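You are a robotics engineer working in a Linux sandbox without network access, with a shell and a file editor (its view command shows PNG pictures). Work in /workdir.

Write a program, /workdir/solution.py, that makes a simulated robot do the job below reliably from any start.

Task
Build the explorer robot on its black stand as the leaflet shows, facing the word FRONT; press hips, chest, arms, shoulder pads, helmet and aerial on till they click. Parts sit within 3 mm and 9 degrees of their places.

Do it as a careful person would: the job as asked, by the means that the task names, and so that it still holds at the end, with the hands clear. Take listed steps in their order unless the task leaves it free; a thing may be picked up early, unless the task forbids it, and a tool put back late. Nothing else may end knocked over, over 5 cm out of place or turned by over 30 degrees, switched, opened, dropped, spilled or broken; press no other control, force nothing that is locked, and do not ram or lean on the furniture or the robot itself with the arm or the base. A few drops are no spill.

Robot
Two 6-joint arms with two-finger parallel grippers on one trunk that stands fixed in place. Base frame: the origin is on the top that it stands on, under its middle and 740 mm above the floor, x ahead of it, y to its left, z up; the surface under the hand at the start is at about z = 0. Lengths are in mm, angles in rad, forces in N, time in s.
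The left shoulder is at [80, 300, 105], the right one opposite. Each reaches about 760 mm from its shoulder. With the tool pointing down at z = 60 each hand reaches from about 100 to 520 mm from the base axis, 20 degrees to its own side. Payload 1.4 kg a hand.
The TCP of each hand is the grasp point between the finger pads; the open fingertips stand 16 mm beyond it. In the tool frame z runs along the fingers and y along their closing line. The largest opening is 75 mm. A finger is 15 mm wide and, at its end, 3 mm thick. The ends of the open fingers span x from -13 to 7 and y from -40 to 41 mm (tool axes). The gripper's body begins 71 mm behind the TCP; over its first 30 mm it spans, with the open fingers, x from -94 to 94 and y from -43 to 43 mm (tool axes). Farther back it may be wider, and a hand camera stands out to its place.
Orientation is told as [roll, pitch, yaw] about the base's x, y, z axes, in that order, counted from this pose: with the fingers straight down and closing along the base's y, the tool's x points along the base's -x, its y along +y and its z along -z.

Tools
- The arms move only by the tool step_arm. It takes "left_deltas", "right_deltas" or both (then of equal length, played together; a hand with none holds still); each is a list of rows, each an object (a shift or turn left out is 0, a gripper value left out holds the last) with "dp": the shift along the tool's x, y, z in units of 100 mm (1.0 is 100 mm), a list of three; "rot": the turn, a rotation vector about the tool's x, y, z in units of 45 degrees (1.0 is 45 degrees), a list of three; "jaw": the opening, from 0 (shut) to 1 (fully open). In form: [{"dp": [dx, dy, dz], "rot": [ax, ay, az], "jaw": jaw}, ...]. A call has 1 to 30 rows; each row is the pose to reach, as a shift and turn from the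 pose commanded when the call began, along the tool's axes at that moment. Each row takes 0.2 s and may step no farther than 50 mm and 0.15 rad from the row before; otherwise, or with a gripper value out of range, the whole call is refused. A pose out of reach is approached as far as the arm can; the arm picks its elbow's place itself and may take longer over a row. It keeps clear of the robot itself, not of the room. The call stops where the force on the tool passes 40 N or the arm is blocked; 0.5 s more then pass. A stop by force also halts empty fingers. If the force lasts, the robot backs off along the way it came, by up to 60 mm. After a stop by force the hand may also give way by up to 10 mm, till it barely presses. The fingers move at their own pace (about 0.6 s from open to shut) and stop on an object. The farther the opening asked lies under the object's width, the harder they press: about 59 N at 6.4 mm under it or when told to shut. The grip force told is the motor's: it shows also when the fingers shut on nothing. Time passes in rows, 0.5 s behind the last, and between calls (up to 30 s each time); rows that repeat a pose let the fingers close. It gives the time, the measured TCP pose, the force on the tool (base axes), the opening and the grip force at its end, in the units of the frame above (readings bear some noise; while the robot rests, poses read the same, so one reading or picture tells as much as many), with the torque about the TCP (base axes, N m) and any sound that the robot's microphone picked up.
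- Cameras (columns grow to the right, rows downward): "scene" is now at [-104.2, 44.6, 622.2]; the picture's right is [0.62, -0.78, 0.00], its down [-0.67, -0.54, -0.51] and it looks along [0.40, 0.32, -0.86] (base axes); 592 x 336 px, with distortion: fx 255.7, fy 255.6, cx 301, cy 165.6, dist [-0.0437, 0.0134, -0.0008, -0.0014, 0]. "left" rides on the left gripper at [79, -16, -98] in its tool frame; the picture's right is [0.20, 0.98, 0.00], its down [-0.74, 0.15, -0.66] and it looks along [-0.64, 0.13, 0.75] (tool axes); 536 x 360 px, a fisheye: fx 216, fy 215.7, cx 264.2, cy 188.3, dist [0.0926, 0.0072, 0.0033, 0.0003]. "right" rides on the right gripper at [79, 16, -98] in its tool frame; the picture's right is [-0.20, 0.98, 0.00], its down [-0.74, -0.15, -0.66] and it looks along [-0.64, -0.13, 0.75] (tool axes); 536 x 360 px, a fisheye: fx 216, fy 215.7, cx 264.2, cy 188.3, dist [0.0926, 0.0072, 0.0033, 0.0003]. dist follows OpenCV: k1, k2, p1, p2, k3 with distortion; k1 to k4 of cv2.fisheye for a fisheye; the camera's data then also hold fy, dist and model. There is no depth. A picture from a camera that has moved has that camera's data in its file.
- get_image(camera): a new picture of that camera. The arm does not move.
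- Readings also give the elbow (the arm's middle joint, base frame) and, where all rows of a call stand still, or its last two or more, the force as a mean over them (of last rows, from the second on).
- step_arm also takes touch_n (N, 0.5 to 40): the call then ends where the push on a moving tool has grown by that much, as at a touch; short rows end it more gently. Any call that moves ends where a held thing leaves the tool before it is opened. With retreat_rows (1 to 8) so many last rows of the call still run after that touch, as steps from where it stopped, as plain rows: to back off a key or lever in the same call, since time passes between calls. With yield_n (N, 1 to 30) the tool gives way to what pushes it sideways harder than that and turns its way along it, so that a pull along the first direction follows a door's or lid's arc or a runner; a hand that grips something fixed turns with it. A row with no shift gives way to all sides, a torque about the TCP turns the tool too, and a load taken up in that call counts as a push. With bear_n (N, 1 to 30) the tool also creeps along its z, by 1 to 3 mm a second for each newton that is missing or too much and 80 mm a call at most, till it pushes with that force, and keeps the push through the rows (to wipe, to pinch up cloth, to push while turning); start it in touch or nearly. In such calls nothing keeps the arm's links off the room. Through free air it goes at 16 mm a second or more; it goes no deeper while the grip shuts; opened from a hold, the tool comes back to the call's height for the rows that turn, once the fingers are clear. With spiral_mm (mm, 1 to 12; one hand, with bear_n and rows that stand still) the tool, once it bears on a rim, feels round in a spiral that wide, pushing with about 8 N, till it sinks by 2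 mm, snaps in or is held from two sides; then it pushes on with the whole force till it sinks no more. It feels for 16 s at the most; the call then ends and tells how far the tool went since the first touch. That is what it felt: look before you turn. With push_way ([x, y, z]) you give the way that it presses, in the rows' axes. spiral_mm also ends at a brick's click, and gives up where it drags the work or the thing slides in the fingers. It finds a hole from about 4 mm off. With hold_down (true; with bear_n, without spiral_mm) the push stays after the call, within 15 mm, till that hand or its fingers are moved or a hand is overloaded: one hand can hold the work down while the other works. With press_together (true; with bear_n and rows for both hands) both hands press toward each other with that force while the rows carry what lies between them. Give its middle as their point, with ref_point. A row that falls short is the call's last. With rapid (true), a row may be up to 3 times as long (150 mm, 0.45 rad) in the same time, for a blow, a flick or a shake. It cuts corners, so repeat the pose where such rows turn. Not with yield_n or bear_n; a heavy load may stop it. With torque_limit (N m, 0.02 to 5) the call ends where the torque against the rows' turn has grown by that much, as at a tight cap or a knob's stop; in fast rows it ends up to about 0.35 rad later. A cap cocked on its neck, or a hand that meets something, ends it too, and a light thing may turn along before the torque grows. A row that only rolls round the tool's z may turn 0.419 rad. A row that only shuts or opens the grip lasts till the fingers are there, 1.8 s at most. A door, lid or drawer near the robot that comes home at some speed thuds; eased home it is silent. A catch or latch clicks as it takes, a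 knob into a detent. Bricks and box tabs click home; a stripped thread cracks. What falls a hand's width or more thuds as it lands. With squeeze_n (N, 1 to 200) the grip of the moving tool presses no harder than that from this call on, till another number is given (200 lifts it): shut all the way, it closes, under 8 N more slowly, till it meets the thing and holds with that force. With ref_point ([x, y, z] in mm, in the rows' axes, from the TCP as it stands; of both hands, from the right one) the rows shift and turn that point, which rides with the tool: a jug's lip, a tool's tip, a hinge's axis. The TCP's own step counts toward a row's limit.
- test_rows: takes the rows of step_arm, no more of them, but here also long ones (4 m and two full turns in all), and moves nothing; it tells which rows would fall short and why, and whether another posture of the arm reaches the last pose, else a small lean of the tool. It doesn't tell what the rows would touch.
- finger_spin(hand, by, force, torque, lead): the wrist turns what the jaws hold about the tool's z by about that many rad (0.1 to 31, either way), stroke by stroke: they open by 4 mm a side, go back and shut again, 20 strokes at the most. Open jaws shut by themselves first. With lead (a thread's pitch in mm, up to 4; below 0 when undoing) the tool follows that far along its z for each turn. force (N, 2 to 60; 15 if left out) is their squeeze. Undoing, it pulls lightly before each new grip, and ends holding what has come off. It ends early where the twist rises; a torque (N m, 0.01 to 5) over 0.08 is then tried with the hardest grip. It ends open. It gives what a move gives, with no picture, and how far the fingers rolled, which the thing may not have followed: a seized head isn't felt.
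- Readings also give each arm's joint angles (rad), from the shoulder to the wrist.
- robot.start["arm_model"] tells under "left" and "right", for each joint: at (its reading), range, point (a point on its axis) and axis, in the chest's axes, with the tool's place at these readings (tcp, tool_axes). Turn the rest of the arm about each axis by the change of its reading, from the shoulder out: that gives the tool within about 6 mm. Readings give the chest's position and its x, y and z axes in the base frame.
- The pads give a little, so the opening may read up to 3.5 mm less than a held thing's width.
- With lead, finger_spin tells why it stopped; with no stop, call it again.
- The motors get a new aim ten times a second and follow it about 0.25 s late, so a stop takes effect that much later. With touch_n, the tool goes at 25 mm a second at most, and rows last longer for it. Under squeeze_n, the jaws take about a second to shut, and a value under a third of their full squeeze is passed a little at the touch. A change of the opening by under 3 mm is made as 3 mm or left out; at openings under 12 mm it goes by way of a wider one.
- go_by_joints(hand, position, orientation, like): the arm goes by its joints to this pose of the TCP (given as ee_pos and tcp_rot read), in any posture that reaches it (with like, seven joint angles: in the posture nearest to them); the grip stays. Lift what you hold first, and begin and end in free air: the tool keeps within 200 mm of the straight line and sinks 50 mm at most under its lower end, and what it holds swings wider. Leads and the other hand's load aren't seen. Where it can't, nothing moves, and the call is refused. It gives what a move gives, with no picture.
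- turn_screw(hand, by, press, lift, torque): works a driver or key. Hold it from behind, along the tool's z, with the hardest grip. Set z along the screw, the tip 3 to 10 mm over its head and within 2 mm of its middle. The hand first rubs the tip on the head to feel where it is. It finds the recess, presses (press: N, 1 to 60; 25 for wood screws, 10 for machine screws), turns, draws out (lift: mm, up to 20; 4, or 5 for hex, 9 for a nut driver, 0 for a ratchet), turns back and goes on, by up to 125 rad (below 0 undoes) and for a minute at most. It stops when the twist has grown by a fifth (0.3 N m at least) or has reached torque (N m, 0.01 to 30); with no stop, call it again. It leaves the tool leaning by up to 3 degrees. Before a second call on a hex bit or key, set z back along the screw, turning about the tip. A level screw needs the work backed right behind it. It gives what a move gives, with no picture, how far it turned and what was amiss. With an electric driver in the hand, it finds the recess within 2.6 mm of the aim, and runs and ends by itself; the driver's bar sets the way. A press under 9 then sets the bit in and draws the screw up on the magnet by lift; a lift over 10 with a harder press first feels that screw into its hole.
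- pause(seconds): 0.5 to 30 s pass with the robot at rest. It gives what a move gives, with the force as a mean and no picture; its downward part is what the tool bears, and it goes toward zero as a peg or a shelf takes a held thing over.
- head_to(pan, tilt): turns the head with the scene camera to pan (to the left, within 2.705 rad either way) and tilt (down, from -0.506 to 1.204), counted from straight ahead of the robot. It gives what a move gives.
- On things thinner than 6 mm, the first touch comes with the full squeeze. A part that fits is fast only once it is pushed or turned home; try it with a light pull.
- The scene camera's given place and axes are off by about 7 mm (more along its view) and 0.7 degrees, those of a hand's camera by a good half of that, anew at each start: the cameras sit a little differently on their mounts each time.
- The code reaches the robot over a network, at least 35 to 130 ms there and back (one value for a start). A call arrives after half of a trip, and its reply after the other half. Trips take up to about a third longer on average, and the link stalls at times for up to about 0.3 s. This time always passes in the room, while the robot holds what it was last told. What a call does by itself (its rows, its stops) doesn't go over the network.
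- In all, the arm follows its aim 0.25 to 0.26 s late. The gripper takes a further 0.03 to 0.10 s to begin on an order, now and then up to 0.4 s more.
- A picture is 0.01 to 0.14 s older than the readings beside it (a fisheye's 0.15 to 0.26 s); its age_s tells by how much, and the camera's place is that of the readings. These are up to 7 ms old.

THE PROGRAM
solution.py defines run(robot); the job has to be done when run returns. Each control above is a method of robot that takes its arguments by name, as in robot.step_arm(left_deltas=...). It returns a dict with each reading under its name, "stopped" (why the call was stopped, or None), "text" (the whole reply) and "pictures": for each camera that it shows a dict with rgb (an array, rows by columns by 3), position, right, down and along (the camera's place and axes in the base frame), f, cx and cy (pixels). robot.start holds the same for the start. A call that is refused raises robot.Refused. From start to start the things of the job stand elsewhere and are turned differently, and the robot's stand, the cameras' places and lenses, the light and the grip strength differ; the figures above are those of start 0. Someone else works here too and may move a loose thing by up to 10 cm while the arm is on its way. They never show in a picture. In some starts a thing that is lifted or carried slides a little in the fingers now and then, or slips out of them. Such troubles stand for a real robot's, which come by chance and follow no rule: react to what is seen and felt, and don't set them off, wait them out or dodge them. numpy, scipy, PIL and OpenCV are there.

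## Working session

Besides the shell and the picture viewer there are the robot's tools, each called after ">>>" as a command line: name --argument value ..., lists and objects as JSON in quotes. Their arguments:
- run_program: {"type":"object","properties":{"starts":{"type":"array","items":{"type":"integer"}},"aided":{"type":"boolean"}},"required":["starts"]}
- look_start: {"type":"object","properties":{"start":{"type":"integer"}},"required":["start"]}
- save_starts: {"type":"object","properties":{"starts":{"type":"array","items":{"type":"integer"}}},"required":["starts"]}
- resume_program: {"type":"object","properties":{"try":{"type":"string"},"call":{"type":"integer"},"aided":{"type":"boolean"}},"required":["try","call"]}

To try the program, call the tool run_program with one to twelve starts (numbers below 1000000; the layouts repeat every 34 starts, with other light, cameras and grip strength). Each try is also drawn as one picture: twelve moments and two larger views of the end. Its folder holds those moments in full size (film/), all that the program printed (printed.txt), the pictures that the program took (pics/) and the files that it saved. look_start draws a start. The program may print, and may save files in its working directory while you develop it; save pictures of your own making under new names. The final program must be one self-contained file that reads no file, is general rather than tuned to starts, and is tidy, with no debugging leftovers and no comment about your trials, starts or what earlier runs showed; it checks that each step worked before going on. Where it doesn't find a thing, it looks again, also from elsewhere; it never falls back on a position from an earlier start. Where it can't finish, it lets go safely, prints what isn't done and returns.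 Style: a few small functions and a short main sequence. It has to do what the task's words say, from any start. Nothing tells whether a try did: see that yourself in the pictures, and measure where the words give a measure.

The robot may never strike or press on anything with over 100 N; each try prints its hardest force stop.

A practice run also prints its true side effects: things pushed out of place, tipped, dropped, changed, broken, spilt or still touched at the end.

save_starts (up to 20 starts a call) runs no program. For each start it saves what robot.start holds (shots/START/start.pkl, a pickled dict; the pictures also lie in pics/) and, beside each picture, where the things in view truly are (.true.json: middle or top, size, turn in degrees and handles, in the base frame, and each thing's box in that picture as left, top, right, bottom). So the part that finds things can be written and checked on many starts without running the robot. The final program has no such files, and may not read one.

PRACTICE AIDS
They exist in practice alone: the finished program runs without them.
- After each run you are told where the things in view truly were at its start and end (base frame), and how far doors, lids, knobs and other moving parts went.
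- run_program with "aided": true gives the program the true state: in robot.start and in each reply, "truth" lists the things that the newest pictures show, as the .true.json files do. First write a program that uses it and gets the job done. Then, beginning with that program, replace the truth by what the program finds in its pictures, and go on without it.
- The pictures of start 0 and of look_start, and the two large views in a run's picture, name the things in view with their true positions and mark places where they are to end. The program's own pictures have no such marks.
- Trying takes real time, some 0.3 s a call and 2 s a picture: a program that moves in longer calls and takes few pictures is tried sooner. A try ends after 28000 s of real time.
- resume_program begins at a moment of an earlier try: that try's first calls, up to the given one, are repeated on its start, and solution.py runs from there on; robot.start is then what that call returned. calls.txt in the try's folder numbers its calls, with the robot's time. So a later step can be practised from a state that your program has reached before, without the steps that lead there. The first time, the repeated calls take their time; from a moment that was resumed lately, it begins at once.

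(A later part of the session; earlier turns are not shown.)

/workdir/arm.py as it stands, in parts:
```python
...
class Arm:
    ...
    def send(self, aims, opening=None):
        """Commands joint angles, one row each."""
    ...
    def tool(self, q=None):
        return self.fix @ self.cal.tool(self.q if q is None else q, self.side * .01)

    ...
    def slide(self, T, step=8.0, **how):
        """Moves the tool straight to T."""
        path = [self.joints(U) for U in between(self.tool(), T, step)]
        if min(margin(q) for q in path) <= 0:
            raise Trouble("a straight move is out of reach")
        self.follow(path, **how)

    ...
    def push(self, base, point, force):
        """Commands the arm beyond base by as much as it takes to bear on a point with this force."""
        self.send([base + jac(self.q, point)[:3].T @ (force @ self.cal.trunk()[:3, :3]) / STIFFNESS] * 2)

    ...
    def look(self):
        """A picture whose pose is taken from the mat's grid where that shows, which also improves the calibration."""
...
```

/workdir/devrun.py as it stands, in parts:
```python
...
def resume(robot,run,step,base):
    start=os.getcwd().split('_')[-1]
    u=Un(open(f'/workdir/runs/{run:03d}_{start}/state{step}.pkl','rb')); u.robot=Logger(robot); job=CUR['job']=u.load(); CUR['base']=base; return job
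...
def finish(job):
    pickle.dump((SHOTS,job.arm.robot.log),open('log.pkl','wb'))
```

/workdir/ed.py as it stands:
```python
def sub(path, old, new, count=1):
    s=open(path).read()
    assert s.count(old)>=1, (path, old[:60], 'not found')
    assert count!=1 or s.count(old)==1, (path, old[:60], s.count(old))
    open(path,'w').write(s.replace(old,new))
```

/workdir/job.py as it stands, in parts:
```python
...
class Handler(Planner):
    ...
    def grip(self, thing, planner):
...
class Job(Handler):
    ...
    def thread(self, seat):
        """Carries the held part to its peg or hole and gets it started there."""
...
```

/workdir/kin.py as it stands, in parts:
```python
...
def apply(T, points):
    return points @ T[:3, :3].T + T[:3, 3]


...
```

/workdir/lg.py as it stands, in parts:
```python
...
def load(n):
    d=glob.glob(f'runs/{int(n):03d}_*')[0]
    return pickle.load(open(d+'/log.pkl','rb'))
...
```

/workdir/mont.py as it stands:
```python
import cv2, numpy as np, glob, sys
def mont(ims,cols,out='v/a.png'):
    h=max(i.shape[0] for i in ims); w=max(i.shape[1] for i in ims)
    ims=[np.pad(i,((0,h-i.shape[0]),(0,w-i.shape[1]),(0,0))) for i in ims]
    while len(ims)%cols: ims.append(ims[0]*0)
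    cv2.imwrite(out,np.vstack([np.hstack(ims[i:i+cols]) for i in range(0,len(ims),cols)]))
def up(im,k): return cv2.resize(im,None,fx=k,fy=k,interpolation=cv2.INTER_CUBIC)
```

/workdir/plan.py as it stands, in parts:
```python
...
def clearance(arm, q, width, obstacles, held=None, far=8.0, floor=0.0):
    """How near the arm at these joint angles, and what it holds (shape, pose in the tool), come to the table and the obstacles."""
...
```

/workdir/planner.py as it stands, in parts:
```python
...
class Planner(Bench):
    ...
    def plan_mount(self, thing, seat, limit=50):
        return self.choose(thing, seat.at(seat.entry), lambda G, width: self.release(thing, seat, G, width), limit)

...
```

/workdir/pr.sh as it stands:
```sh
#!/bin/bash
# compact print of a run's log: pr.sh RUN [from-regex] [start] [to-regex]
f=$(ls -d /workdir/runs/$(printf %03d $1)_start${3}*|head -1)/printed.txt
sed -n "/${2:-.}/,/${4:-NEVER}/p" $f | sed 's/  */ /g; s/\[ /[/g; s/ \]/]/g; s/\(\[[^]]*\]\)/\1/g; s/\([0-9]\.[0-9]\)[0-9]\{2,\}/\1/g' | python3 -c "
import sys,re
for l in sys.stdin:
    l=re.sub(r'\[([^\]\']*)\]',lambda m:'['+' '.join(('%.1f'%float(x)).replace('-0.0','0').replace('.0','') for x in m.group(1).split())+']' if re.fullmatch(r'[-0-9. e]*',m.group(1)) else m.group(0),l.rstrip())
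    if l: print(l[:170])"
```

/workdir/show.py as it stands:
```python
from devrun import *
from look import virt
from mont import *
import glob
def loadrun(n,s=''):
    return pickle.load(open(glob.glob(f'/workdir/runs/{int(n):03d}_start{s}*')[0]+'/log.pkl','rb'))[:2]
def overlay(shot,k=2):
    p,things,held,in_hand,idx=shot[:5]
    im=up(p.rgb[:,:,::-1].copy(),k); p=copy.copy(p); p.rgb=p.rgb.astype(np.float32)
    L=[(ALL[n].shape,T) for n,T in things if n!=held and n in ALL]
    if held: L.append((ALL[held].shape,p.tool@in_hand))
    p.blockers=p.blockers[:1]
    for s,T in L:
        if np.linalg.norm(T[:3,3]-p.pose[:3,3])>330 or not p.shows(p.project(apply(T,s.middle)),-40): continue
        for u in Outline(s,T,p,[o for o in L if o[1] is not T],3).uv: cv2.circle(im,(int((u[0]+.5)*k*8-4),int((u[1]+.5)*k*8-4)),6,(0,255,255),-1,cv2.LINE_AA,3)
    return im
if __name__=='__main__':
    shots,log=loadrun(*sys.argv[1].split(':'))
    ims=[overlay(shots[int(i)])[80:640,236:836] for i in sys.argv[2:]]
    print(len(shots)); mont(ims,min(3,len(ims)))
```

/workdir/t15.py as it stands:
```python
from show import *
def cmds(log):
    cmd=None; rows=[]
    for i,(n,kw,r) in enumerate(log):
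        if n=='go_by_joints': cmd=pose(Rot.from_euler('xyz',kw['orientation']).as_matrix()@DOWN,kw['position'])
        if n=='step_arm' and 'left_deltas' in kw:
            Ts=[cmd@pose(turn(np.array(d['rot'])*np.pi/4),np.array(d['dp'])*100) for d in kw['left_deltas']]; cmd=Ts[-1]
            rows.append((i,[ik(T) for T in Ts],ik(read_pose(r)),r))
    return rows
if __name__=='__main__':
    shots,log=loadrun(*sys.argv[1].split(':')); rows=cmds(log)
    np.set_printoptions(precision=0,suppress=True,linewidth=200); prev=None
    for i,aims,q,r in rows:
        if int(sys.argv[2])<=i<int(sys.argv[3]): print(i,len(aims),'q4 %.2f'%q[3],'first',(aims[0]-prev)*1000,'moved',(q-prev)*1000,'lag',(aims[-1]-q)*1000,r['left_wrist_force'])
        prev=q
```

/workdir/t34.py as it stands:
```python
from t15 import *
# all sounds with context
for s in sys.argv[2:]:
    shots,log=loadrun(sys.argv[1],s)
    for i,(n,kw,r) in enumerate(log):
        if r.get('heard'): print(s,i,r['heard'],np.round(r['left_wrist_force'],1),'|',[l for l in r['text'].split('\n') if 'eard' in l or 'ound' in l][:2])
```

```bash
cd /workdir; ./pr.sh 25 | grep -v "^ S \|^ miss" | head -150
```

```text
10 left arm (call 359)
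 plan 1.4 w 18 lean 16.0
 seen left arm 0.08 [-0.1 -0.2 0 0 0 -0.6]
 gripped -0.4 share 0.24 in hand [-1.5 0.1 2.6 0 0 0.7]
 seen left arm 0.27 [-3.5 -1.6 0 0 0 -0.3]
 plan 4.1 w 18 lean 40.0
 seen left arm 0.28 [-0.1 0.1 0 0 0 0.6]
 gripped -0.7 share 0.34 in hand [-1.6 -0.3 2.7 -0.1 0.1 -0.2]
 engaged [0.9 -0.1 -7] [-1.1 1.3 -1.1]
 down [1.4 0.3 5.4] [0.3 -2.2 4.2] rot [0.8 0.1 -0.1]
 press 44 [3.4 -2.1 -5.9] [-1.9 -4.6 34.4] 3 0 rot [-0.4 -1.1 -0.2]
 mounted 0.33 [0.4 -0.4 2.7 0.1 0.1 0.5]
step 11: the left arm is not home
found 23 missing []
 plan 7.9 w 18 lean 54.83
 seen left arm 0.13 [0.7 -0.3 0.1 -0.9 -0.1 1.3]
 gripped 1.2 share 0.26 in hand [-0.2 -0.6 0.8 1.8 -0.8 1.1]
 down [-1.6 0.7 1.2] [3.3 -0.6 1] rot [0.1 -0.2 -0.3]
 press 44 [0.4 -0.9 -10.7] [-1.1 -1.5 33.3] 3 0 rot [-1.1 -1.6 -0.2]
 mounted 0.26 [0.6 -0.2 2.1 0 0.1 1.5]
step 11: the left arm is not home
found 23 missing []
 plan 11.9 w 18 lean 30.78
 seen left arm 0.12 [0.7 0.1 0.1 -0.6 0.4 0.9]
 gripped 1.2 share 0.3 in hand [-2.6 -0.8 0.5 0.6 -0.5 0.3]
 down [-2.6 0.5 0.8] [2.9 -0.4 1.7] rot [0.1 0.2 -0.6]
 press 44 [-1.4 -2.2 -9.9] [-1 -3 34.6] 3 0 rot [-1.2 -1 -0.4]
 mounted 0.27 [0.5 -0.4 3.2 0.1 0.1 0.6]
step 11: the left arm is not home
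found 23 missing []
 plan 15.2 w 18 lean 72.1
 seen left arm 0.15 [-1.4 -3.4 0.2 -1.7 -0.1 -2.9]
 gripped 1.2 share 0.27 in hand [-1.4 -1.6 1.2 -0.6 0.4 -1.2]
 down [-0.1 0.5 1.3] [1.2 2.4 0.1] rot [0.8 -0.2 -0.1]
step 11: stopped in row 2 (left hand): the arm was blocked; the commanded pose is now the measured one
found 23 missing []
 plan 20.3 w 18 lean -23.41
step 11: no free way
found 23 missing []
 plan 24.5 w 18 lean 44.04
 seen left arm 0.14 [0.3 -2.1 0.1 -0.2 -0.3 -1.8]
 gripped 0.9 share 0.32 in hand [-1.8 -1.2 -0.1 0.2 -0.3 -0.4]
 down [-0.2 0.4 2.7] [-0.8 0.8 0.7] rot [0.7 -0.2 -0.7]
 press 44 [1.8 -1.9 -10] [-3.5 -2.5 34.3] 3 0 rot [-1.8 -2 0]
 mounted 0.32 [0.7 -0.4 2.9 0.1 0 0.6]
step 11: the left arm is not home
found 23 missing []
 plan 27.7 w 18 lean -22.87
 seen left arm 0.31 [-1.5 -3 0 -0.7 -0.8 -2.8]
 gripped -1.0 share 0.35 in hand [1.7 -0.3 -0.4 0.4 0.5 0.3]
 down [0.6 0.6 0.4] [0 0 -0.2] rot [0.1 -0.9 -0.9]
 press 26 [1.4 -1.6 -6.5] [-1.7 -1.2 17.3] 4 1 rot [-1.1 -2.2 -0.1]
 mounted 0.4 [-0.2 0.2 1.1 -0.2 0.1 1]
11 shoulder pad (call 688)
 plan 5.3 w 28 lean 36.0
 seen shoulder pad 0.26 [-0.1 0.2 0 0 0 -0.5]
 gripped -1.0 share 0.37 in hand [-0.1 -0.1 2.6 -0.8 -0.1 -0.9]
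 engaged [0.3 -0.5 -7] [-1.2 0.3 -0.4]
 down [-1.8 -1.4 2.7] [0.4 -0.9 2.3] rot [0.3 0.5 0.3]
 press 26 [4.5 -1 -3.6] [3.9 3.3 18] 5 1 rot [0 -0.9 0]
 mounted 0.48 [0.1 0 0.7 0 0 -1.3]
12 shoulder pad (call 712)
 plan 1.3 w 28 lean 32.0
 gone? shoulder pad 959.65
 seen shoulder pad -0.01 [0 9.6 0 0 0 94.1]
step 13: the shoulder pad or a part near it is not where it was
found 23 missing []
 plan 1.3 w 20 lean 32.0
 seen shoulder pad 0.24 [0.1 0.5 0 0 0 0.9]
 gripped -1.1 share 0.35 in hand [-1.6 0.3 4.4 -0.5 -0.3 -0.9]
 seen shoulder pad 0.32 [0.6 -1.2 0 0 0 -0.3]
 plan 1.3 w 20 lean 32.0
 seen shoulder pad 0.31 [-0.2 0 0 0 0 0.2]
 gripped -1.1 share 0.41 in hand [-1.8 0.6 -0.1 -0.6 -0.5 -0.5]
 seen shoulder pad 0.3 [-0.2 0.6 0 0 0 -1]
 plan 1.3 w 20 lean 32.0
 seen shoulder pad 0.31 [-0.1 0.1 0 0 0 0.1]
 gripped -1.1 share 0.38 in hand [-0.3 0.4 0.2 -0.6 -0.2 -1.3]
 seen shoulder pad 0.32 [0.6 -0.3 0 0 0 -1]
 plan 1.3 w 20 lean 32.0
 seen shoulder pad 0.3 [0.2 0 0 0 0 -0.2]
 gripped -1.1 share 0.36 in hand [-0.5 0.4 2 -0.7 -0.1 -0.9]
 seen shoulder pad 0.34 [0.4 1.9 0 0 0 0.3]
 plan 25.5 w 28 lean -36.0
 seen shoulder pad 0.34 [0.5 -0.1 0 0 0 -1]
 gripped -1.0 share 0.43 in hand [3.4 0.1 4.1 -0.1 0.3 -0.1]
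 engaged [0.6 -1.2 -6.4] [-1.5 0.6 -0.1]
 down [-0.4 -0.3 2.2] [-0.6 -1.4 1.4] rot [0.3 0.2 0]
 press 23 [1.9 -1.5 -2.5] [-1.1 -3.3 17.2] 6 1 rot [0.2 -0.7 0]
 mounted 0.4 [0 0.6 2.3 -0.1 0 0.3]
13 backpack (call 816)
 plan 4.4 w 59 lean 24.0
 seen backpack 0.4 [-0.3 -0.1 0 0 0 0]
 gripped -0.7 share 0.45 in hand [-0.1 0.1 1.4 -0.2 -0.1 0.2]
 SLID 0.29 0.36 [-0.4 0.3 -0.1 1.1 1.1 0]
 engaged [1.5 -1.1 -9.1] [-1.3 1.5 -1.5]
 down [0.5 -1.1 0] [1.4 -0.2 1.8] rot [-0.4 -0.2 -0.4]
 mounted 0.4 [-0.3 -0.3 -0.4 0.1 -0.1 0.6]
14 tank (call 837)
 plan 0.7 w 16 lean 36.0
 seen tank 0.3 [-0.6 0.9 0 0 0 -9.3]
 plan 0.7 w 16 lean 36.0
 seen tank 0.29 [0.3 -0.1 0 0 0 -16]
 plan 0.7 w 16 lean 36.0
 seen tank 0.26 [0.2 -0.1 0 0 0 8.8]
step 15: the tank cannot be measured
found 23 missing []
 plan 0.7 w 16 lean 36.0
 seen tank 0.29 [-0.5 0.7 0 0 0 5.1]
 gripped -1.4 share 0.25 in hand [1.3 -0.2 0.5 -0.2 0.2 -0.5]
 SLID 0.28 0.4 [2 -1.4 -0.8 -0.5 -0.5 0]
 engaged [0 0.9 -0.7] [-2.2 0.8 2]
 coaxed [0 0 0] [0.8 -0.3 0.5] [-0.8 -0.3 -0.6]
 engaged [0.2 -0.9 -8.5] [-1.9 0.4 -0.4]
 down [0.1 -0.4 -0.9] [1.2 -0.6 0.7] rot [-0.1 -0.4 0]
 mounted 0.42 [0 -0.1 -1.6 0 0 -2]
15 tank (call 913)
 plan 0.6 w 16 lean 32.0
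 seen tank 0.25 [-0.5 0.5 0 0 0 -11]
 plan 0.6 w 16 lean 32.0
 seen tank 0.28 [-0.2 0.2 0 0 0 5.5]
 gripped -1.4 share 0.24 in hand [0.2 -0.3 0.7 -1.4 0.2 -2.2]
 engaged [1.7 -1.4 -8.6] [-1.6 0.1 -1.2]
 down [1.4 0 -0.6] [1.7 0 0.5] rot [-0.1 -0.3 -0.2]
 mounted 0.24 [-0.2 -0.5 -0.8 0.3 -0.1 0]
16 helmet (call 938)
 plan -0.2 w 32 lean 32.0
 seen helmet 0.26 [-0.8 0.3 0 0 0 0.8]
 gripped -0.4 share 0.28 in hand [0.9 0.1 0.1 0.5 0.1 0.9]
 seen helmet 0.24 [-0.2 1 0 0 0 1.2]
 plan 2.3 w 32 lean 32.0
 seen helmet 0.12 [0.3 -0.8 0 0 0 0.4]
 gripped -0.7 share 0.23 in hand [0.7 0.2 1 -1.4 0 -2.1]
 engaged [0.5 -1.1 -1.2] [-1 0.7 1]
 coaxed [0 0 0] [0.7 -3.7 -6.1] [-0.6 0.8 -0.8]
 down [-1 -1.8 2.8] [0.8 0.7 2.4] rot [0.1 0.4 -0.1]
 press 44 [0.9 -6.6 -11.9] [1.6 0.5 33.5] 7 1 rot [-2.1 -1.2 0.3]
 mounted 0.31 [-0.1 0 -1.4 0 -0.1 0]
17 aerial (call 998)
 plan 0.8 w 16 lean 32.0
 seen aerial 0.35 [-0.4 0.2 0 0 0 -0.4]
 gripped -0.6 share 0.3 in hand [-0.2 0.2 0.2 0 -0.2 -0.2]
 seen aerial 0.29 [1.2 1.9 0 0 0 0]
 plan 15.2 w 16 lean 48.0
 seen aerial 0.23 [-0.1 -0.6 0 0 0 0.3]
 gripped -0.9 share 0.29 in hand [-0.2 0.2 2.3 -0.6 0.2 0]
 engaged [-0.1 -0.4 -6.9] [-1.6 0.4 -0.2]
 down [-0.3 0 1.6] [1.6 -1 1.9] rot [0.2 0 0.1]
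 press 44 [5.6 -0.3 -12.8] [1.2 1.3 33.3] 8 1 rot [-1.1 -2.2 -0.4]
 mounted 0.28 [0.2 -0.2 -1.6 0 0 2.5]
```

View /workdir/runs/025_start2/film.png

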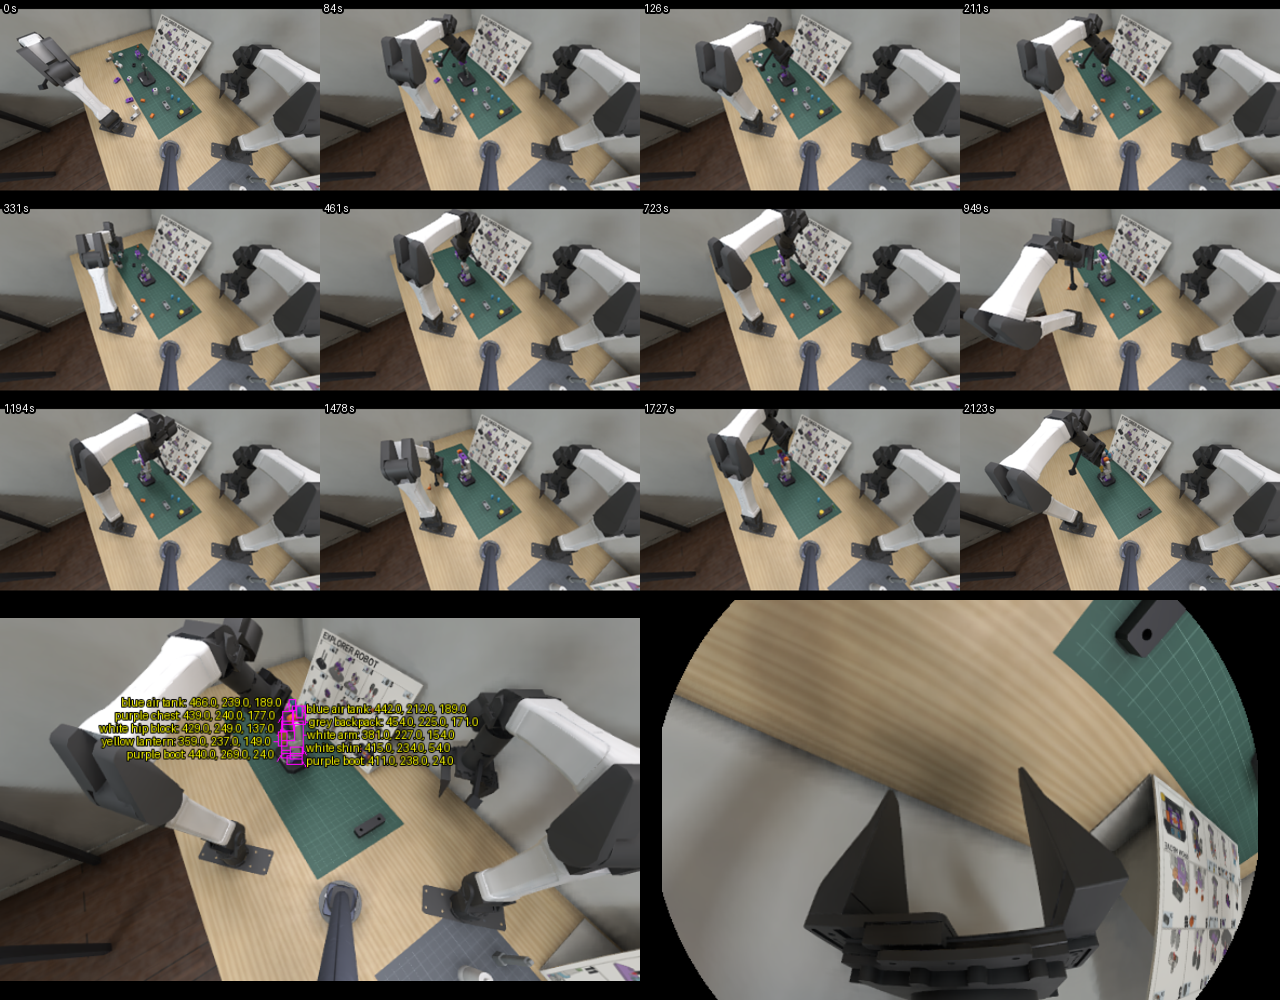

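```bash
cd /workdir; ./pr.sh 25 '^18 flag' 2 '^19 ' | head -40; python3 t34.py 25 2; ls runs/025_start2/film
```

```text
18 flag (call 1053)
 plan 4.8 w 8 lean 27.46
 seen flag 0.08 [-0.3 0.7 0 0.6 0.3 1.2]
 gripped -1.2 share 0.19 in hand [0.7 -0.1 1.1 0.8 -0.1 1.6]
 S 0.21 0.33 [-0.5 1 -1.1] at [4.3 3 18.8] rot [-0.3 -0.5 -0.7]
 S 0.23 0.37 [-0.2 0.1 -0.8] at [0.7 -0.4 7.3] rot [0.7 0.8 0.1]
 miss [7.2 0.5 0.2] 1
 engaged [1 -0.8 -5.9] [-0.7 0.3 -0.9]
 down [1.1 -0.7 2.2] [1.9 -0.7 0.8] rot [-0.5 -0.3 0.1]
 mounted 0.22 [-0.1 0.1 -2.2 0 0 0.2]
19 lantern (call 1071)
2 324 snap, pop [-1.7 -1.2 17.3] | ['heard: snap, pop']
2 348 snap [ 3.9  3.3 18. ] | ['heard: snap']
2 452 snap [-1.1 -3.3 17.2] | ['heard: snap']
2 628 snap [ 0.4  0.6 18.3] | ['heard: snap']
2 682 snap [-0.1  0.3 16.6] | ['heard: snap']
00_0s.png
01_84s.png
02_126s.png
03_211s.png
04_331s.png
05_461s.png
06_723s.png
07_949s.png
08_1194s.png
09_1478s.png
10_1727s.png
11_2123s.png
```

```bash
cd /workdir && cat > t39.py <<'E'
from show import *
shots,log=loadrun(*sys.argv[1].split(':'))
names=sys.argv[4].split(',')
for i,(n,kw,r) in enumerate(log):
    if int(sys.argv[2])<=i<int(sys.argv[3]):
        if r.get('heard'): print(i,'HEARD',r['heard'])
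        if r.get('truth') and n=='get_image':
            print(i,' | '.join('%s %s %s'%(t['name'].split()[-1],t['centre'],t.get('yaw')) for t in r['truth'] if any(k in t['name'] for k in names)))
E
python3 t39.py 25:2 300 350 hip,chest,arm; python3 - <<'E'
from show import *
shots,log=loadrun(25,2)
r=[r for n,kw,r in log if n=='get_image'][-1]
print(r.keys()); print(r['truth'][0]); print([ (t['name'],t['centre'],t.get('foot_top_z')) for t in r['truth']])
E
```

```text
300 block [430.0, 249.0, 137.0] -134.0 | chest [439.0, 240.0, 177.0] -135.0 | arm [450.0, 298.0, 154.0] -133.0 | arm [382.0, 228.0, 155.0] -135.0
302 block [430.0, 249.0, 137.0] -134.0 | chest [439.0, 240.0, 177.0] -135.0 | arm [450.0, 298.0, 154.0] -133.0 | arm [382.0, 228.0, 155.0] -135.0
304 block [430.0, 249.0, 137.0] -134.0 | chest [439.0, 240.0, 177.0] -135.0 | arm [450.0, 298.0, 154.0] -133.0 | arm [382.0, 228.0, 155.0] -135.0
306 block [430.0, 249.0, 137.0] -134.0 | chest [439.0, 240.0, 177.0] -135.0 | arm [450.0, 298.0, 154.0] -133.0 | arm [382.0, 228.0, 155.0] -135.0
308 block [430.0, 249.0, 137.0] -134.0 | chest [439.0, 240.0, 177.0] -135.0 | arm [450.0, 298.0, 154.0] -133.0 | arm [382.0, 228.0, 155.0] -135.0
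310 block [430.0, 249.0, 137.0] -134.0 | chest [439.0, 240.0, 177.0] -135.0 | arm [450.0, 298.0, 154.0] -133.0 | arm [382.0, 228.0, 155.0] -135.0
312 block [430.0, 249.0, 137.0] -134.0 | chest [439.0, 240.0, 177.0] -135.0 | arm [450.0, 298.0, 154.0] -133.0 | arm [382.0, 228.0, 155.0] -135.0
315 block [430.0, 249.0, 137.0] -134.0 | chest [439.0, 240.0, 177.0] -135.0 | arm [450.0, 298.0, 154.0] -133.0 | arm [382.0, 228.0, 155.0] -135.0
318 block [430.0, 249.0, 137.0] -134.0 | chest [439.0, 240.0, 177.0] -135.0 | arm [450.0, 298.0, 154.0] -133.0 | arm [382.0, 228.0, 155.0] -136.0
324 HEARD snap, pop
328 block [430.0, 249.0, 137.0] -134.0 | chest [439.0, 240.0, 177.0] -135.0 | arm [450.0, 298.0, 154.0] -133.0 | arm [381.0, 227.0, 154.0] -133.0
331 block [430.0, 249.0, 137.0] -134.0 | chest [439.0, 240.0, 177.0] -135.0 | arm [450.0, 298.0, 154.0] -133.0 | arm [381.0, 227.0, 154.0] -133.0
334 block [430.0, 249.0, 137.0] -134.0 | chest [439.0, 240.0, 177.0] -135.0 | arm [450.0, 298.0, 154.0] -133.0 | arm [381.0, 227.0, 154.0] -133.0
338 block [430.0, 249.0, 137.0] -134.0 | chest [439.0, 240.0, 177.0] -135.0 | arm [450.0, 298.0, 154.0] -133.0 | arm [381.0, 227.0, 154.0] -133.0
341 block [430.0, 249.0, 137.0] -134.0 | chest [439.0, 240.0, 177.0] -135.0 | arm [450.0, 298.0, 154.0] -133.0 | arm [381.0, 227.0, 154.0] -133.0
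348 HEARD snap
dict_keys(['stopped', 'text', 'taken', 'truth'])
{'name': 'purple boot', 'centre': [411.0, 238.0, 24.0], 'size': [28.0, 52.0, 16.0], 'yaw': -134.0, 'tilt': 0, 'foot_top_z': [16.0, 32.0]}
[('purple boot', [411.0, 238.0, 24.0], [16.0, 32.0]), ('white shin', [445.0, 264.0, 54.0], [32.0, 76.0]), ('grey thigh', [446.0, 263.0, 94.0], [76.0, 112.0]), ('purple boot', [440.0, 269.0, 24.0], [16.0, 32.0]), ('white shin', [415.0, 234.0, 54.0], [32.0, 76.0]), ('grey thigh', [417.0, 233.0, 94.0], [76.0, 112.0]), ('black waist', [431.0, 248.0, 140.0], [132.0, 148.0]), ('blue air tank', [466.0, 239.0, 189.0], [166.0, 212.0]), ('blue air tank', [442.0, 212.0, 189.0], [166.0, 212.0]), ('grey backpack', [454.0, 225.0, 171.0], [160.0, 182.0]), ('flag', [429.0, 309.0, 164.0], [120.0, 208.0]), ('yellow lantern', [359.0, 237.0, 149.0], [120.0, 177.0]), ('white hip block', [429.0, 249.0, 137.0], [112.0, 162.0]), ('purple chest', [439.0, 240.0, 177.0], [148.0, 206.0]), ('white arm', [450.0, 298.0, 154.0], [116.0, 191.0]), ('white arm', [381.0, 227.0, 154.0], [116.0, 191.0])]
```

```bash
cd /workdir && python3 - <<'E'
from show import *
shots,log=loadrun(25,2)
seen={}
for i,(n,kw,r) in enumerate(log):
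    if 'eard' in r['text'] and not r.get('heard'): print('TEXT',i,r['text'][:200])
    for t in r.get('truth') or []:
        if t['foot_top_z'][0]>100 and any(k in t['name'] for k in ('helmet','aerial','pad','arm')):
            seen.setdefault((t['name'],tuple(t['centre']),tuple(t['foot_top_z']),t['yaw'],t['tilt']),[]).append(i)
for k,v in seen.items(): print(k,v[0],v[-1],len(v))
print(log[-1][2]['text'][:600])
for i in range(319,329): print(i,log[i][0],log[i][2].get('t'),log[i][2].get('left_wrist_force'),log[i][2].get('left_ft_torque'),log[i][2].get('heard'))
E
```

```text
('white arm', (451.0, 297.0, 154.0), (116.0, 191.0), -134.0, 0) 0 83 71
('white arm', (299.0, 278.0, 192.0), (150.0, 234.0), -173.0, 7) 7 7 1
('white arm', (327.0, 260.0, 320.0), (273.0, 368.0), -164.0, 23) 20 20 1
('white arm', (377.0, 229.0, 197.0), (159.0, 236.0), -135.0, 4) 21 21 1
('white arm', (377.0, 229.0, 197.0), (158.0, 236.0), -135.0, 4) 22 22 1
('white arm', (377.0, 229.0, 185.0), (146.0, 224.0), -135.0, 3) 23 23 1
('white arm', (378.0, 228.0, 181.0), (142.0, 219.0), -135.0, 3) 24 31 8
('white arm', (379.0, 228.0, 181.0), (142.0, 220.0), -135.0, 3) 32 33 2
('white arm', (379.0, 227.0, 171.0), (131.0, 211.0), -135.0, 4) 34 34 1
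('white arm', (451.0, 297.0, 154.0), (116.0, 192.0), -134.0, 0) 35 85 7
('white arm', (381.0, 228.0, 158.0), (120.0, 196.0), -135.0, 1) 35 35 1
('white arm', (381.0, 228.0, 158.0), (119.0, 196.0), -135.0, 1) 36 38 3
('white arm', (381.0, 228.0, 158.0), (119.0, 196.0), -135.0, 2) 39 46 8
('white arm', (451.0, 297.0, 154.0), (117.0, 192.0), -134.0, 0) 40 47 8
('white arm', (381.0, 227.0, 158.0), (119.0, 196.0), -135.0, 2) 47 47 1
('white arm', (382.0, 228.0, 155.0), (116.0, 194.0), -136.0, 2) 48 83 36
('white arm', (382.0, 228.0, 155.0), (117.0, 193.0), -136.0, 1) 84 318 4
('white arm', (450.0, 298.0, 154.0), (116.0, 192.0), -133.0, 0) 86 451 22
('white arm', (382.0, 228.0, 155.0), (116.0, 193.0), -135.0, 2) 86 279 79
('white arm', (450.0, 298.0, 154.0), (117.0, 192.0), -133.0, 0) 90 323 40
('white arm', (450.0, 298.0, 154.0), (116.0, 191.0), -133.0, 0) 99 772 437
('white arm', (382.0, 228.0, 155.0), (117.0, 193.0), -135.0, 2) 100 188 37
('white arm', (450.0, 297.0, 154.0), (117.0, 192.0), -133.0, 0) 135 136 2
('white arm', (382.0, 228.0, 155.0), (117.0, 193.0), -135.0, 1) 135 136 2
('white arm', (381.0, 228.0, 155.0), (116.0, 193.0), -135.0, 1) 137 137 1
('white arm', (381.0, 228.0, 155.0), (116.0, 193.0), -135.0, 2) 138 142 5
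('white arm', (382.0, 228.0, 155.0), (116.0, 194.0), -135.0, 2) 202 316 100
('white arm', (382.0, 227.0, 155.0), (117.0, 194.0), -135.0, 1) 265 266 2
('white arm', (382.0, 227.0, 155.0), (117.0, 194.0), -135.0, 2) 267 267 1
('white arm', (382.0, 227.0, 155.0), (116.0, 193.0), -135.0, 2) 268 271 4
('white arm', (381.0, 227.0, 155.0), (116.0, 193.0), -134.0, 1) 319 319 1
('white arm', (381.0, 227.0, 155.0), (116.0, 193.0), -133.0, 1) 320 320 1
('white arm', (381.0, 227.0, 154.0), (116.0, 192.0), -133.0, 1) 321 349 7
('white arm', (450.0, 298.0, 155.0), (117.0, 192.0), -133.0, 1) 324 324 1
('white arm', (380.0, 227.0, 153.0), (115.0, 191.0), -133.0, 1) 324 325 2
('white arm', (450.0, 298.0, 155.0), (117.0, 193.0), -133.0, 1) 325 325 1
('white arm', (381.0, 227.0, 154.0), (116.0, 191.0), -133.0, 0) 326 772 197
('white arm', (450.0, 298.0, 153.0), (116.0, 191.0), -133.0, 0) 343 678 3
('white arm', (381.0, 228.0, 154.0), (116.0, 192.0), -133.0, 0) 343 343 1
('white arm', (450.0, 298.0, 153.0), (115.0, 191.0), -133.0, 0) 344 344 1
('white arm', (450.0, 298.0, 153.0), (115.0, 191.0), -133.0, 1) 345 349 4
('white arm', (449.0, 298.0, 153.0), (115.0, 191.0), -133.0, 1) 348 689 10
('white arm', (380.0, 227.0, 154.0), (116.0, 191.0), -133.0, 1) 348 348 1
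('white arm', (449.0, 298.0, 154.0), (116.0, 191.0), -133.0, 1) 447 447 1
('white arm', (380.0, 227.0, 153.0), (116.0, 191.0), -133.0, 1) 447 447 1
('white arm', (381.0, 228.0, 153.0), (116.0, 191.0), -133.0, 0) 449 453 2
('white arm', (381.0, 228.0, 153.0), (115.0, 191.0), -133.0, 0) 450 451 2
('white arm', (450.0, 298.0, 154.0), (116.0, 192.0), -133.0, 1) 452 452 1
('white arm', (380.0, 228.0, 153.0), (115.0, 191.0), -133.0, 1) 452 690 13
('white arm', (450.0, 299.0, 154.0), (116.0, 191.0), -133.0, 0) 453 453 1
('white arm', (381.0, 228.0, 154.0), (116.0, 191.0), -133.0, 0) 454 472 19
('white arm', (450.0, 298.0, 154.0), (116.0, 191.0), -134.0, 0) 473 630 2
('white arm', (380.0, 228.0, 154.0), (116.0, 191.0), -134.0, 0) 473 707 13
('white arm', (451.0, 298.0, 154.0), (116.0, 191.0), -134.0, 0) 474 707 13
('white arm', (381.0, 228.0, 154.0), (116.0, 191.0), -134.0, 0) 474 474 1
('white arm', (455.0, 303.0, 153.0), (114.0, 192.0), -134.0, 6) 486 486 1
('white arm', (386.0, 233.0, 164.0), (125.0, 203.0), -134.0, 6) 486 486 1
('white arm', (450.0, 298.0, 155.0), (118.0, 193.0), -133.0, 0) 487 574 81
('white arm', (381.0, 227.0, 155.0), (118.0, 193.0), -133.0, 0) 487 616 48
('white arm', (451.0, 298.0, 155.0), (117.0, 193.0), -133.0, 1) 532 532 1
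('white arm', (381.0, 227.0, 156.0), (118.0, 194.0), -133.0, 1) 532 536 2
('white arm', (381.0, 228.0, 156.0), (118.0, 193.0), -133.0, 0) 534 534 1
('white arm', (451.0, 298.0, 155.0), (117.0, 194.0), -133.0, 2) 535 535 1
('white arm', (382.0, 227.0, 157.0), (119.0, 196.0), -133.0, 2) 535 535 1
('white arm', (451.0, 298.0, 156.0), (118.0, 194.0), -133.0, 1) 536 536 1
('white arm', (451.0, 298.0, 155.0), (118.0, 193.0), -134.0, 0) 537 623 3
('white arm', (381.0, 227.0, 156.0), (118.0, 193.0), -134.0, 0) 537 537 1
('white arm', (450.0, 298.0, 155.0), (118.0, 193.0), -134.0, 0) 538 629 49
('white arm', (380.0, 228.0, 155.0), (118.0, 193.0), -134.0, 0) 538 615 44
('white arm', (380.0, 228.0, 155.0), (118.0, 193.0), -133.0, 0) 541 573 33
('white arm', (450.0, 297.0, 156.0), (118.0, 193.0), -133.0, 0) 616 616 1
('white arm', (449.0, 298.0, 157.0), (118.0, 196.0), -134.0, 2) 617 617 1
('white arm', (379.0, 228.0, 154.0), (115.0, 193.0), -134.0, 2) 617 617 1
('white arm', (449.0, 298.0, 156.0), (118.0, 195.0), -134.0, 2) 618 618 1
('white arm', (379.0, 228.0, 154.0), (116.0, 193.0), -134.0, 2) 618 618 1
('white arm', (381.0, 228.0, 156.0), (118.0, 193.0), -134.0, 0) 619 619 1
('white arm', (450.0, 298.0, 156.0), (118.0, 194.0), -134.0, 1) 620 620 1
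('white arm', (380.0, 228.0, 155.0), (117.0, 193.0), -134.0, 1) 620 622 2
('white arm', (449.0, 298.0, 156.0), (118.0, 194.0), -134.0, 1) 621 622 2
('white arm', (380.0, 228.0, 155.0), (116.0, 193.0), -133.0, 1) 621 621 1
('white arm', (381.0, 228.0, 155.0), (118.0, 193.0), -134.0, 0) 623 623 1
('white arm', (380.0, 227.0, 155.0), (118.0, 193.0), -134.0, 0) 624 624 1
('white arm', (380.0, 227.0, 155.0), (117.0, 193.0), -134.0, 0) 625 626 2
('white arm', (380.0, 227.0, 155.0), (117.0, 192.0), -134.0, 0) 627 629 3
('white arm', (450.0, 297.0, 155.0), (118.0, 193.0), -134.0, 0) 628 628 1
('white arm', (380.0, 228.0, 153.0), (116.0, 191.0), -133.0, 0) 630 634 5
('white arm', (380.0, 228.0, 154.0), (116.0, 191.0), -133.0, 0) 635 678 44
('white arm', (450.0, 299.0, 153.0), (115.0, 191.0), -133.0, 1) 679 679 1
('white arm', (449.0, 299.0, 153.0), (115.0, 191.0), -133.0, 1) 680 680 1
('white arm', (450.0, 299.0, 153.0), (115.0, 192.0), -133.0, 1) 690 690 1
('white arm', (449.0, 298.0, 154.0), (116.0, 191.0), -133.0, 0) 768 768 1
taken
319 step_arm 1298.1 [0.0, 0.0, -0.2] [-0.04, 0.18, -0.15] None
320 step_arm 1299.2 [-0.2, -0.3, 8.1] [0.1, 0.02, -0.07] None
321 step_arm 1300.2 [-0.4, -0.5, 11.9] [0.12, 0.0, -0.07] None
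322 step_arm 1301.2 [-1.1, -1.5, 13.4] [0.16, -0.09, -0.07] None
323 step_arm 1302.2 [0.1, -0.6, 16.0] [0.15, -0.11, -0.05] None
324 step_arm 1303.2 [-1.7, -1.2, 17.3] [0.29, -0.3, -0.03] snap, pop
325 step_arm 1304.6 [-0.4, 0.1, 1.9] [-0.05, 0.06, -0.01] None
326 step_arm 1305.8 [-0.6, 0.5, -0.1] [-0.03, -0.03, -0.01] None
327 step_arm 1307.8 [-0.5, 1.5, -1.2] [-0.02, 0.0, -0.04] None
328 get_image None None None None
```

```bash
cd /workdir && cat > t39.py <<'E'
from show import *
shots,log=loadrun(*sys.argv[1].split(':'))
names=sys.argv[2].split(',')
for rng in sys.argv[3:]:
  a,b=map(int,rng.split('-')); last=None
  for i,(n,kw,r) in enumerate(log):
    if a<=i<=b and r.get('truth'):
        s=' | '.join('%s %s %s y%d t%d'%(t['name'].split()[-1],[int(v) for v in t['centre'][:2]],[int(v) for v in t['foot_top_z']],t['yaw'],t['tilt']) for t in r['truth'] if any(k in t['name'] for k in names))
        if s!=last or r.get('heard'): print(i,n[:4],len(kw.get('left_deltas',[])),r.get('left_wrist_force') or '',r.get('heard') or '',s)
        last=s
E
python3 t39.py 25:2 hip,chest,waist 322-327 483-488 626-636
```

```text
322 step 2 [-1.1, -1.5, 13.4]  waist [431, 248] [132, 148] y-134 t0 | block [430, 249] [112, 162] y-134 t0 | chest [439, 240] [148, 207] y-135 t0
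324 step 2 [-1.7, -1.2, 17.3] snap, pop waist [431, 248] [132, 148] y-134 t1 | block [429, 249] [111, 163] y-134 t1 | chest [438, 239] [147, 207] y-135 t1
325 step 4 [-0.4, 0.1, 1.9]  waist [431, 248] [132, 149] y-134 t1 | block [430, 249] [112, 163] y-134 t1 | chest [438, 239] [147, 208] y-135 t1
326 step 2 [-0.6, 0.5, -0.1]  waist [431, 248] [132, 148] y-134 t0 | block [430, 249] [112, 162] y-134 t0 | chest [439, 240] [148, 206] y-135 t0
483 step 8 [-2.4, 1.3, -0.3]  waist [431, 248] [132, 148] y-134 t0 | block [430, 249] [112, 162] y-134 t0 | chest [439, 240] [148, 206] y-135 t0
486 step 7 [-2.8, -3.1, -2.9]  waist [435, 252] [135, 155] y-134 t6 | block [433, 253] [113, 171] y-134 t6 | chest [446, 247] [148, 216] y-135 t6
487 step 21 [-1.3, 0.0, -1.8]  waist [432, 248] [134, 150] y-133 t0 | block [430, 249] [114, 164] y-133 t0 | chest [439, 240] [150, 208] y-135 t0
626 step 2 [1.0, -0.2, 14.2]  waist [431, 248] [133, 149] y-134 t0 | block [430, 249] [113, 164] y-134 t0 | chest [439, 239] [149, 208] y-135 t0
627 step 2 [2.3, 0.1, 16.3]  waist [431, 248] [133, 149] y-134 t0 | block [429, 249] [113, 164] y-134 t0 | chest [439, 239] [149, 208] y-135 t0
628 step 2 [0.4, 0.6, 18.3] snap waist [431, 248] [133, 149] y-134 t0 | block [429, 249] [113, 163] y-134 t0 | chest [439, 239] [149, 208] y-135 t0
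630 step 2 [0.8, 2.2, 20.8]  waist [431, 248] [132, 148] y-134 t0 | block [429, 249] [112, 162] y-134 t0 | chest [439, 240] [148, 206] y-135 t0
636 step 2 [1.6, 0.4, 0.2]  waist [431, 248] [132, 148] y-134 t0 | block [429, 250] [112, 162] y-134 t0 | chest [439, 240] [148, 206] y-135 t0
```

```bash
cd /workdir && cat > t40.py <<'E'
from t15 import *
shots,log=loadrun(*sys.argv[1].split(':')); rows=cmds(log); a,b=int(sys.argv[2]),int(sys.argv[3])
print([(k,s[4]) for k,s in enumerate(shots) if a-3<=s[4]<=b+3])
shot=[s for s in shots if s[4]<=a][-1]
st=sorted(glob.glob(glob.glob(f'runs/{int(sys.argv[1].split(":")[0]):03d}_start{sys.argv[1].split(":")[1]}')[0]+'/state*.pkl'),key=os.path.getmtime)[-1]
u=Un(open(st,'rb')); u.robot=None; arm=u.load().arm; arm.fix=np.eye(4)
obs=[(n,ALL[n].shape,T) for n,T in shot[1] if n!=shot[2]]
for i,aims,q,r in rows:
    if a<=i<=b:
        print(i,'w',r['left_width'],r['left_wrist_force'],r['stopped'])
        for aim in aims+[q]:
            g=sorted((round(float(clearance(arm,aim,r['left_width'],[(s,T)],far=60,floor=99))),n) for n,s,T in obs)[:2]
            print('   ',aim.round(2),arm.tool(aim)[:3,3].round(),g)
E
python3 t40.py 25:2 485 487
```

```text
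Traceback (most recent call last):
  File "/workdir/t40.py", line 2, in <module>
    shots,log=loadrun(*sys.argv[1].split(':')); rows=cmds(log); a,b=int(sys.argv[2]),int(sys.argv[3])
                                                     ~~~~^^^^^
  File "/workdir/t15.py", line 7, in cmds
    Ts=[cmd@pose(turn(np.array(d['rot'])*np.pi/4),np.array(d['dp'])*100) for d in kw['left_deltas']]; cmd=Ts[-1]
        ~~~^~~~~~~~~~~~~~~~~~~~~~~~~~~~~~~~~~~~~~~~~~~~~~~~~~~~~~~~~~~~~
ValueError: matmul: Input operand 0 does not have enough dimensions (has 0, gufunc core with signature (n?,k),(k,m?)->(n?,m?) requires 1)
```

```bash
cd /workdir && python3 - <<'E'
from ed import sub
sub('t15.py',"if n=='step_arm' and 'left_deltas' in kw:","if n=='step_arm' and 'left_deltas' in kw and cmd is not None:")
E
python3 t40.py 25:2 485 487
```

```text
[(156, 483), (157, 485), (158, 489)]
485 w 54.3 [-0.1, 0.6, -0.4] None
    [ 0.57  0.26  1.73  1.09  0.95 -1.5 ] [321.  56.  78.] [(3, 'left arm'), (23, 'tank')]
    [ 0.57  0.26  1.73  1.09  0.95 -1.5 ] [321.  56.  78.] [(3, 'left arm'), (23, 'tank')]
    [ 0.57  0.26  1.73  1.09  0.95 -1.5 ] [321.  58.  77.] [(2, 'left arm'), (23, 'tank')]
486 w 54.3 [-2.8, -3.1, -2.9] None
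    [ 0.55  0.25  1.69  1.14  0.94 -1.53] [326.  60.  90.] [(-4, 'left arm'), (20, 'chest')]
    [ 0.54  0.24  1.67  1.17  0.94 -1.55] [328.  64. 100.] [(-8, 'left arm'), (14, 'chest')]
    [ 0.53  0.24  1.64  1.21  0.94 -1.57] [330.  68. 107.] [(-8, 'left arm'), (11, 'chest')]
    [ 0.51  0.24  1.62  1.24  0.94 -1.58] [332.  72. 113.] [(-9, 'left arm'), (6, 'chest')]
    [ 0.5   0.25  1.59  1.28  0.94 -1.6 ] [335.  76. 116.] [(-9, 'left arm'), (2, 'chest')]
    [ 0.5   0.25  1.59  1.28  0.94 -1.6 ] [335.  76. 116.] [(-9, 'left arm'), (2, 'chest')]
    [ 0.5   0.25  1.59  1.28  0.94 -1.6 ] [335.  76. 116.] [(-9, 'left arm'), (2, 'chest')]
    [ 0.52  0.26  1.61  1.27  0.89 -1.6 ] [323.  66. 112.] [(-6, 'left arm'), (13, 'chest')]
487 w 75.1 [-1.3, 0.0, -1.8] None
    [ 0.51  0.22  1.56  1.31  0.88 -1.57] [325.  64. 139.] [(-5, 'left arm'), (13, 'chest')]
    [ 0.51  0.2   1.52  1.34  0.88 -1.56] [324.  64. 155.] [(-2, 'left arm'), (11, 'chest')]
    [ 0.51  0.18  1.48  1.37  0.88 -1.54] [323.  65. 172.] [(2, 'left arm'), (10, 'shoulder pad')]
    [ 0.51  0.16  1.45  1.39  0.87 -1.53] [322.  65. 188.] [(8, 'left arm'), (10, 'shoulder pad')]
    [ 0.49  0.18  1.42  1.38  0.94 -1.43] [338.  75. 183.] [(8, 'left arm'), (11, 'shoulder pad')]
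    [ 0.48  0.19  1.39  1.37  0.99 -1.32] [348.  84. 185.] [(15, 'left arm'), (18, 'shoulder pad')]
    [ 0.46  0.2   1.36  1.36  1.04 -1.22] [357.  93. 189.] [(22, 'shoulder pad'), (24, 'left arm')]
    [ 0.44  0.2   1.33  1.36  1.08 -1.12] [365. 103. 194.] [(29, 'shoulder pad'), (33, 'left arm')]
    [ 0.42  0.2   1.3   1.36  1.13 -1.02] [373. 112. 200.] [(34, 'shoulder pad'), (40, 'left arm')]
    [ 0.41  0.21  1.27  1.35  1.18 -0.92] [381. 121. 205.] [(36, 'left arm'), (43, 'backpack')]
    [ 0.39  0.21  1.24  1.35  1.23 -0.82] [388. 130. 211.] [(36, 'backpack'), (36, 'left arm')]
    [ 0.37  0.21  1.21  1.35  1.27 -0.72] [395. 139. 218.] [(29, 'backpack'), (35, 'left arm')]
    [ 0.36  0.22  1.19  1.34  1.32 -0.62] [402. 148. 224.] [(22, 'backpack'), (32, 'left arm')]
    [ 0.34  0.22  1.16  1.34  1.37 -0.52] [409. 156. 231.] [(25, 'backpack'), (30, 'chest')]
    [ 0.32  0.22  1.13  1.34  1.41 -0.41] [415. 165. 238.] [(28, 'chest'), (29, 'shoulder pad')]
    [ 0.3   0.22  1.1   1.33  1.46 -0.31] [422. 173. 245.] [(26, 'chest'), (28, 'shoulder pad')]
    [ 0.29  0.23  1.07  1.33  1.51 -0.21] [428. 182. 252.] [(29, 'chest'), (31, 'shoulder pad')]
    [ 0.27  0.23  1.04  1.33  1.55 -0.11] [435. 190. 260.] [(29, 'chest'), (35, 'shoulder pad')]
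    [ 0.25  0.23  1.01  1.32  1.6  -0.01] [441. 199. 267.] [(33, 'chest'), (36, 'shoulder pad')]
    [ 0.25  0.23  1.01  1.32  1.6  -0.01] [441. 199. 267.] [(33, 'chest'), (36, 'shoulder pad')]
    [ 0.25  0.23  1.01  1.32  1.6  -0.01] [441. 199. 267.] [(33, 'chest'), (36, 'shoulder pad')]
    [ 0.26  0.22  1.02  1.34  1.59 -0.03] [434. 198. 268.] [(33, 'chest'), (37, 'shoulder pad')]
```

```bash
cd /workdir && cat > solution.py <<'E'
import sys; sys.path.insert(0,'/workdir')
from devrun import *
def tell(job,tag):
    r=job.arm.reply
    print(tag,np.round(r['left_wrist_force'],0),r.get('heard') or '',' '.join('%s %s t%d'%(t['name'].split()[-1],[int(v) for v in t['foot_top_z']],t['tilt']) for t in r.get('truth',[]) if any(k in t['name'] for k in ('hip','chest','stand'))))
def run(robot):
    job=resume(robot,21,8,254); arm=job.arm; arm.snaps,arm.pops,arm.shunned=1,0,[]; job.snaps_before=1
    try:
        seat=job.seat(); thing=job.all(CHEST)[0]
        job.grip(thing,lambda: job.plan_mount(thing,seat)); job.thread(seat)
        arm.slide(seat.at()@inv(job.in_hand),6); job.look()
        base,point=arm.aim.copy(),apply(job.in_hand,seat.kind.mouth); ex=seat.at()[:3,0]; ey=seat.at()[:3,1]
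        def ramp(tag,forces,way,until=None):
            n=arm.pops
            for f in forces:
                arm.push(base,point,f*way); tell(job,'%s %d'%(tag,f))
                if until and arm.pops>=n+until: break
            arm.send([base]*2); tell(job,'  rest')
        ramp('down',(20,26,32),-Z)
        ramp('up',(6,9,12,15,18,22),Z,1)
        ramp('down',(10,20,26,32,38),-Z)
        ramp('side',(4,7,10,13),ex+.3*Z,1)
        ramp('down',(10,20,26,32,38),-Z)
        ramp('up',(12,18,22),Z,1)
        ramp('side',(4,7,10,13),-ex+.3*Z,1)
        ramp('down',(42,),-Z)
    except Exception: traceback.print_exc(file=sys.stdout)
    finish(job); print(' '*1500)
E
```

```text
(no output)
```

>>> resume_program --try "021_start0" --call 254 --aided true

```text
start 0: the program ran to its end; ended at 623 s after 69 calls; force stops 0; side effects: fig chest is still touched; picture: runs/026_start0/film.png
truly, at the start (base frame, mm): purple boot middle [432.0, 398.0, 8.0], turned -150.0 degrees; white shin middle [371.0, 360.0, 22.0], turned -132.0 degrees; grey thigh middle [486.0, 357.0, 18.0], turned 178.0 degrees; purple boot middle [256.0, 282.0, 8.0], turned -158.0 degrees; white shin middle [322.0, 179.0, 22.0], turned -136.0 degrees; grey thigh middle [411.0, 103.0, 18.0], turned -113.0 degrees; black waist middle [532.0, 445.0, 8.0], turned -150.0 degrees; blue air tank middle [335.0, 97.0, 23.0], turned -137.0 degrees; blue air tank middle [266.0, 46.0, 23.0], turned -163.0 degrees; grey backpack middle [200.0, 112.0, 11.0], turned -136.0 degrees; flag middle [236.0, -78.0, 47.0], turned -135.0 degrees; yellow lantern middle [202.0, -21.0, 33.0], turned -135.0 degrees; white hip block middle [426.0, 515.0, 25.0], turned -114.0 degrees;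 purple chest middle [637.0, 381.0, 29.0], turned -147.0 degrees; white arm middle [512.0, 569.0, 38.0], turned -129.0 degrees; white arm middle [96.0, 132.0, 38.0], turned -163.0 degrees
truly, at the end (base frame, mm): purple boot middle [462.0, 295.0, 27.0], turned -130.0 degrees; white shin middle [466.0, 290.0, 57.0], turned -130.0 degrees; grey thigh middle [466.0, 288.0, 97.0], turned 50.0 degrees; purple boot middle [434.0, 263.0, 25.0], turned -130.0 degrees; white shin middle [439.0, 258.0, 55.0], turned -130.0 degrees; grey thigh middle [439.0, 256.0, 95.0], turned -130.0 degrees; black waist middle [451.0, 271.0, 142.0], turned -131.0 degrees; blue air tank middle [335.0, 97.0, 23.0], turned -137.0 degrees; blue air tank middle [266.0, 46.0, 23.0], turned -163.0 degrees; grey backpack middle [200.0, 112.0, 11.0], turned -136.0 degrees; flag middle [236.0, -78.0, 47.0], turned -135.0 degrees; yellow lantern middle [202.0, -21.0, 33.0], turned -135.0 degrees; white hip block middle [450.0, 272.0, 139.0], turned -130.0 degrees; purple chest middle [459.0, 262.0, 180.0], turned -131.0 degrees; white arm middle [512.0, 569.0, 38.0], turned -129.0 degrees; white arm middle [96.0, 132.0, 38.0], turned -163.0 degrees
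n 20 [ 4.  2. 15.]  block [113, 163] t1 chest [149, 208] t1
down 26 [ 3.  2. 19.]  block [112, 162] t0 chest [148, 207] t0
down 32 [ 2.  2. 22.]  block [112, 162] t0 chest [148, 207] t0
down 38 [ 4.  2. 28.]  block [112, 162] t0 chest [148, 207] t0
  rest [ 0.  0. -0.]  block [112, 162] t0 chest [148, 207] t0
up 12 [-0.  0. -8.]  block [112, 163] t0 chest [149, 207] t0
up 18 [  2.   0. -12.]  block [115, 168] t3 chest [150, 214] t3
up 22 [  0.  -1. -11.]  block [120, 177] t5 chest [155, 223] t5
  rest [ 1.  2. -0.]  block [113, 163] t1 chest [148, 208] t1
side 4 [ 0.  1. -3.]  block [113, 163] t0 chest [148, 208] t1
side 7 [-2. -1. -6.]  block [112, 163] t0 chest [148, 207] t0
side 10 [-2. -1. -6.]  block [112, 163] t0 chest [148, 207] t0
side 13 [ -2.  -1. -10.]  block [113, 165] t1 chest [149, 209] t2
  rest [ 3.  4. -1.]  block [113, 166] t3 chest [149, 211] t3
down 42 [10.  6. 27.]  block [113, 166] t2 chest [149, 210] t2
  rest [3. 4. 0.]  block [113, 166] t2 chest [149, 210] t2
```

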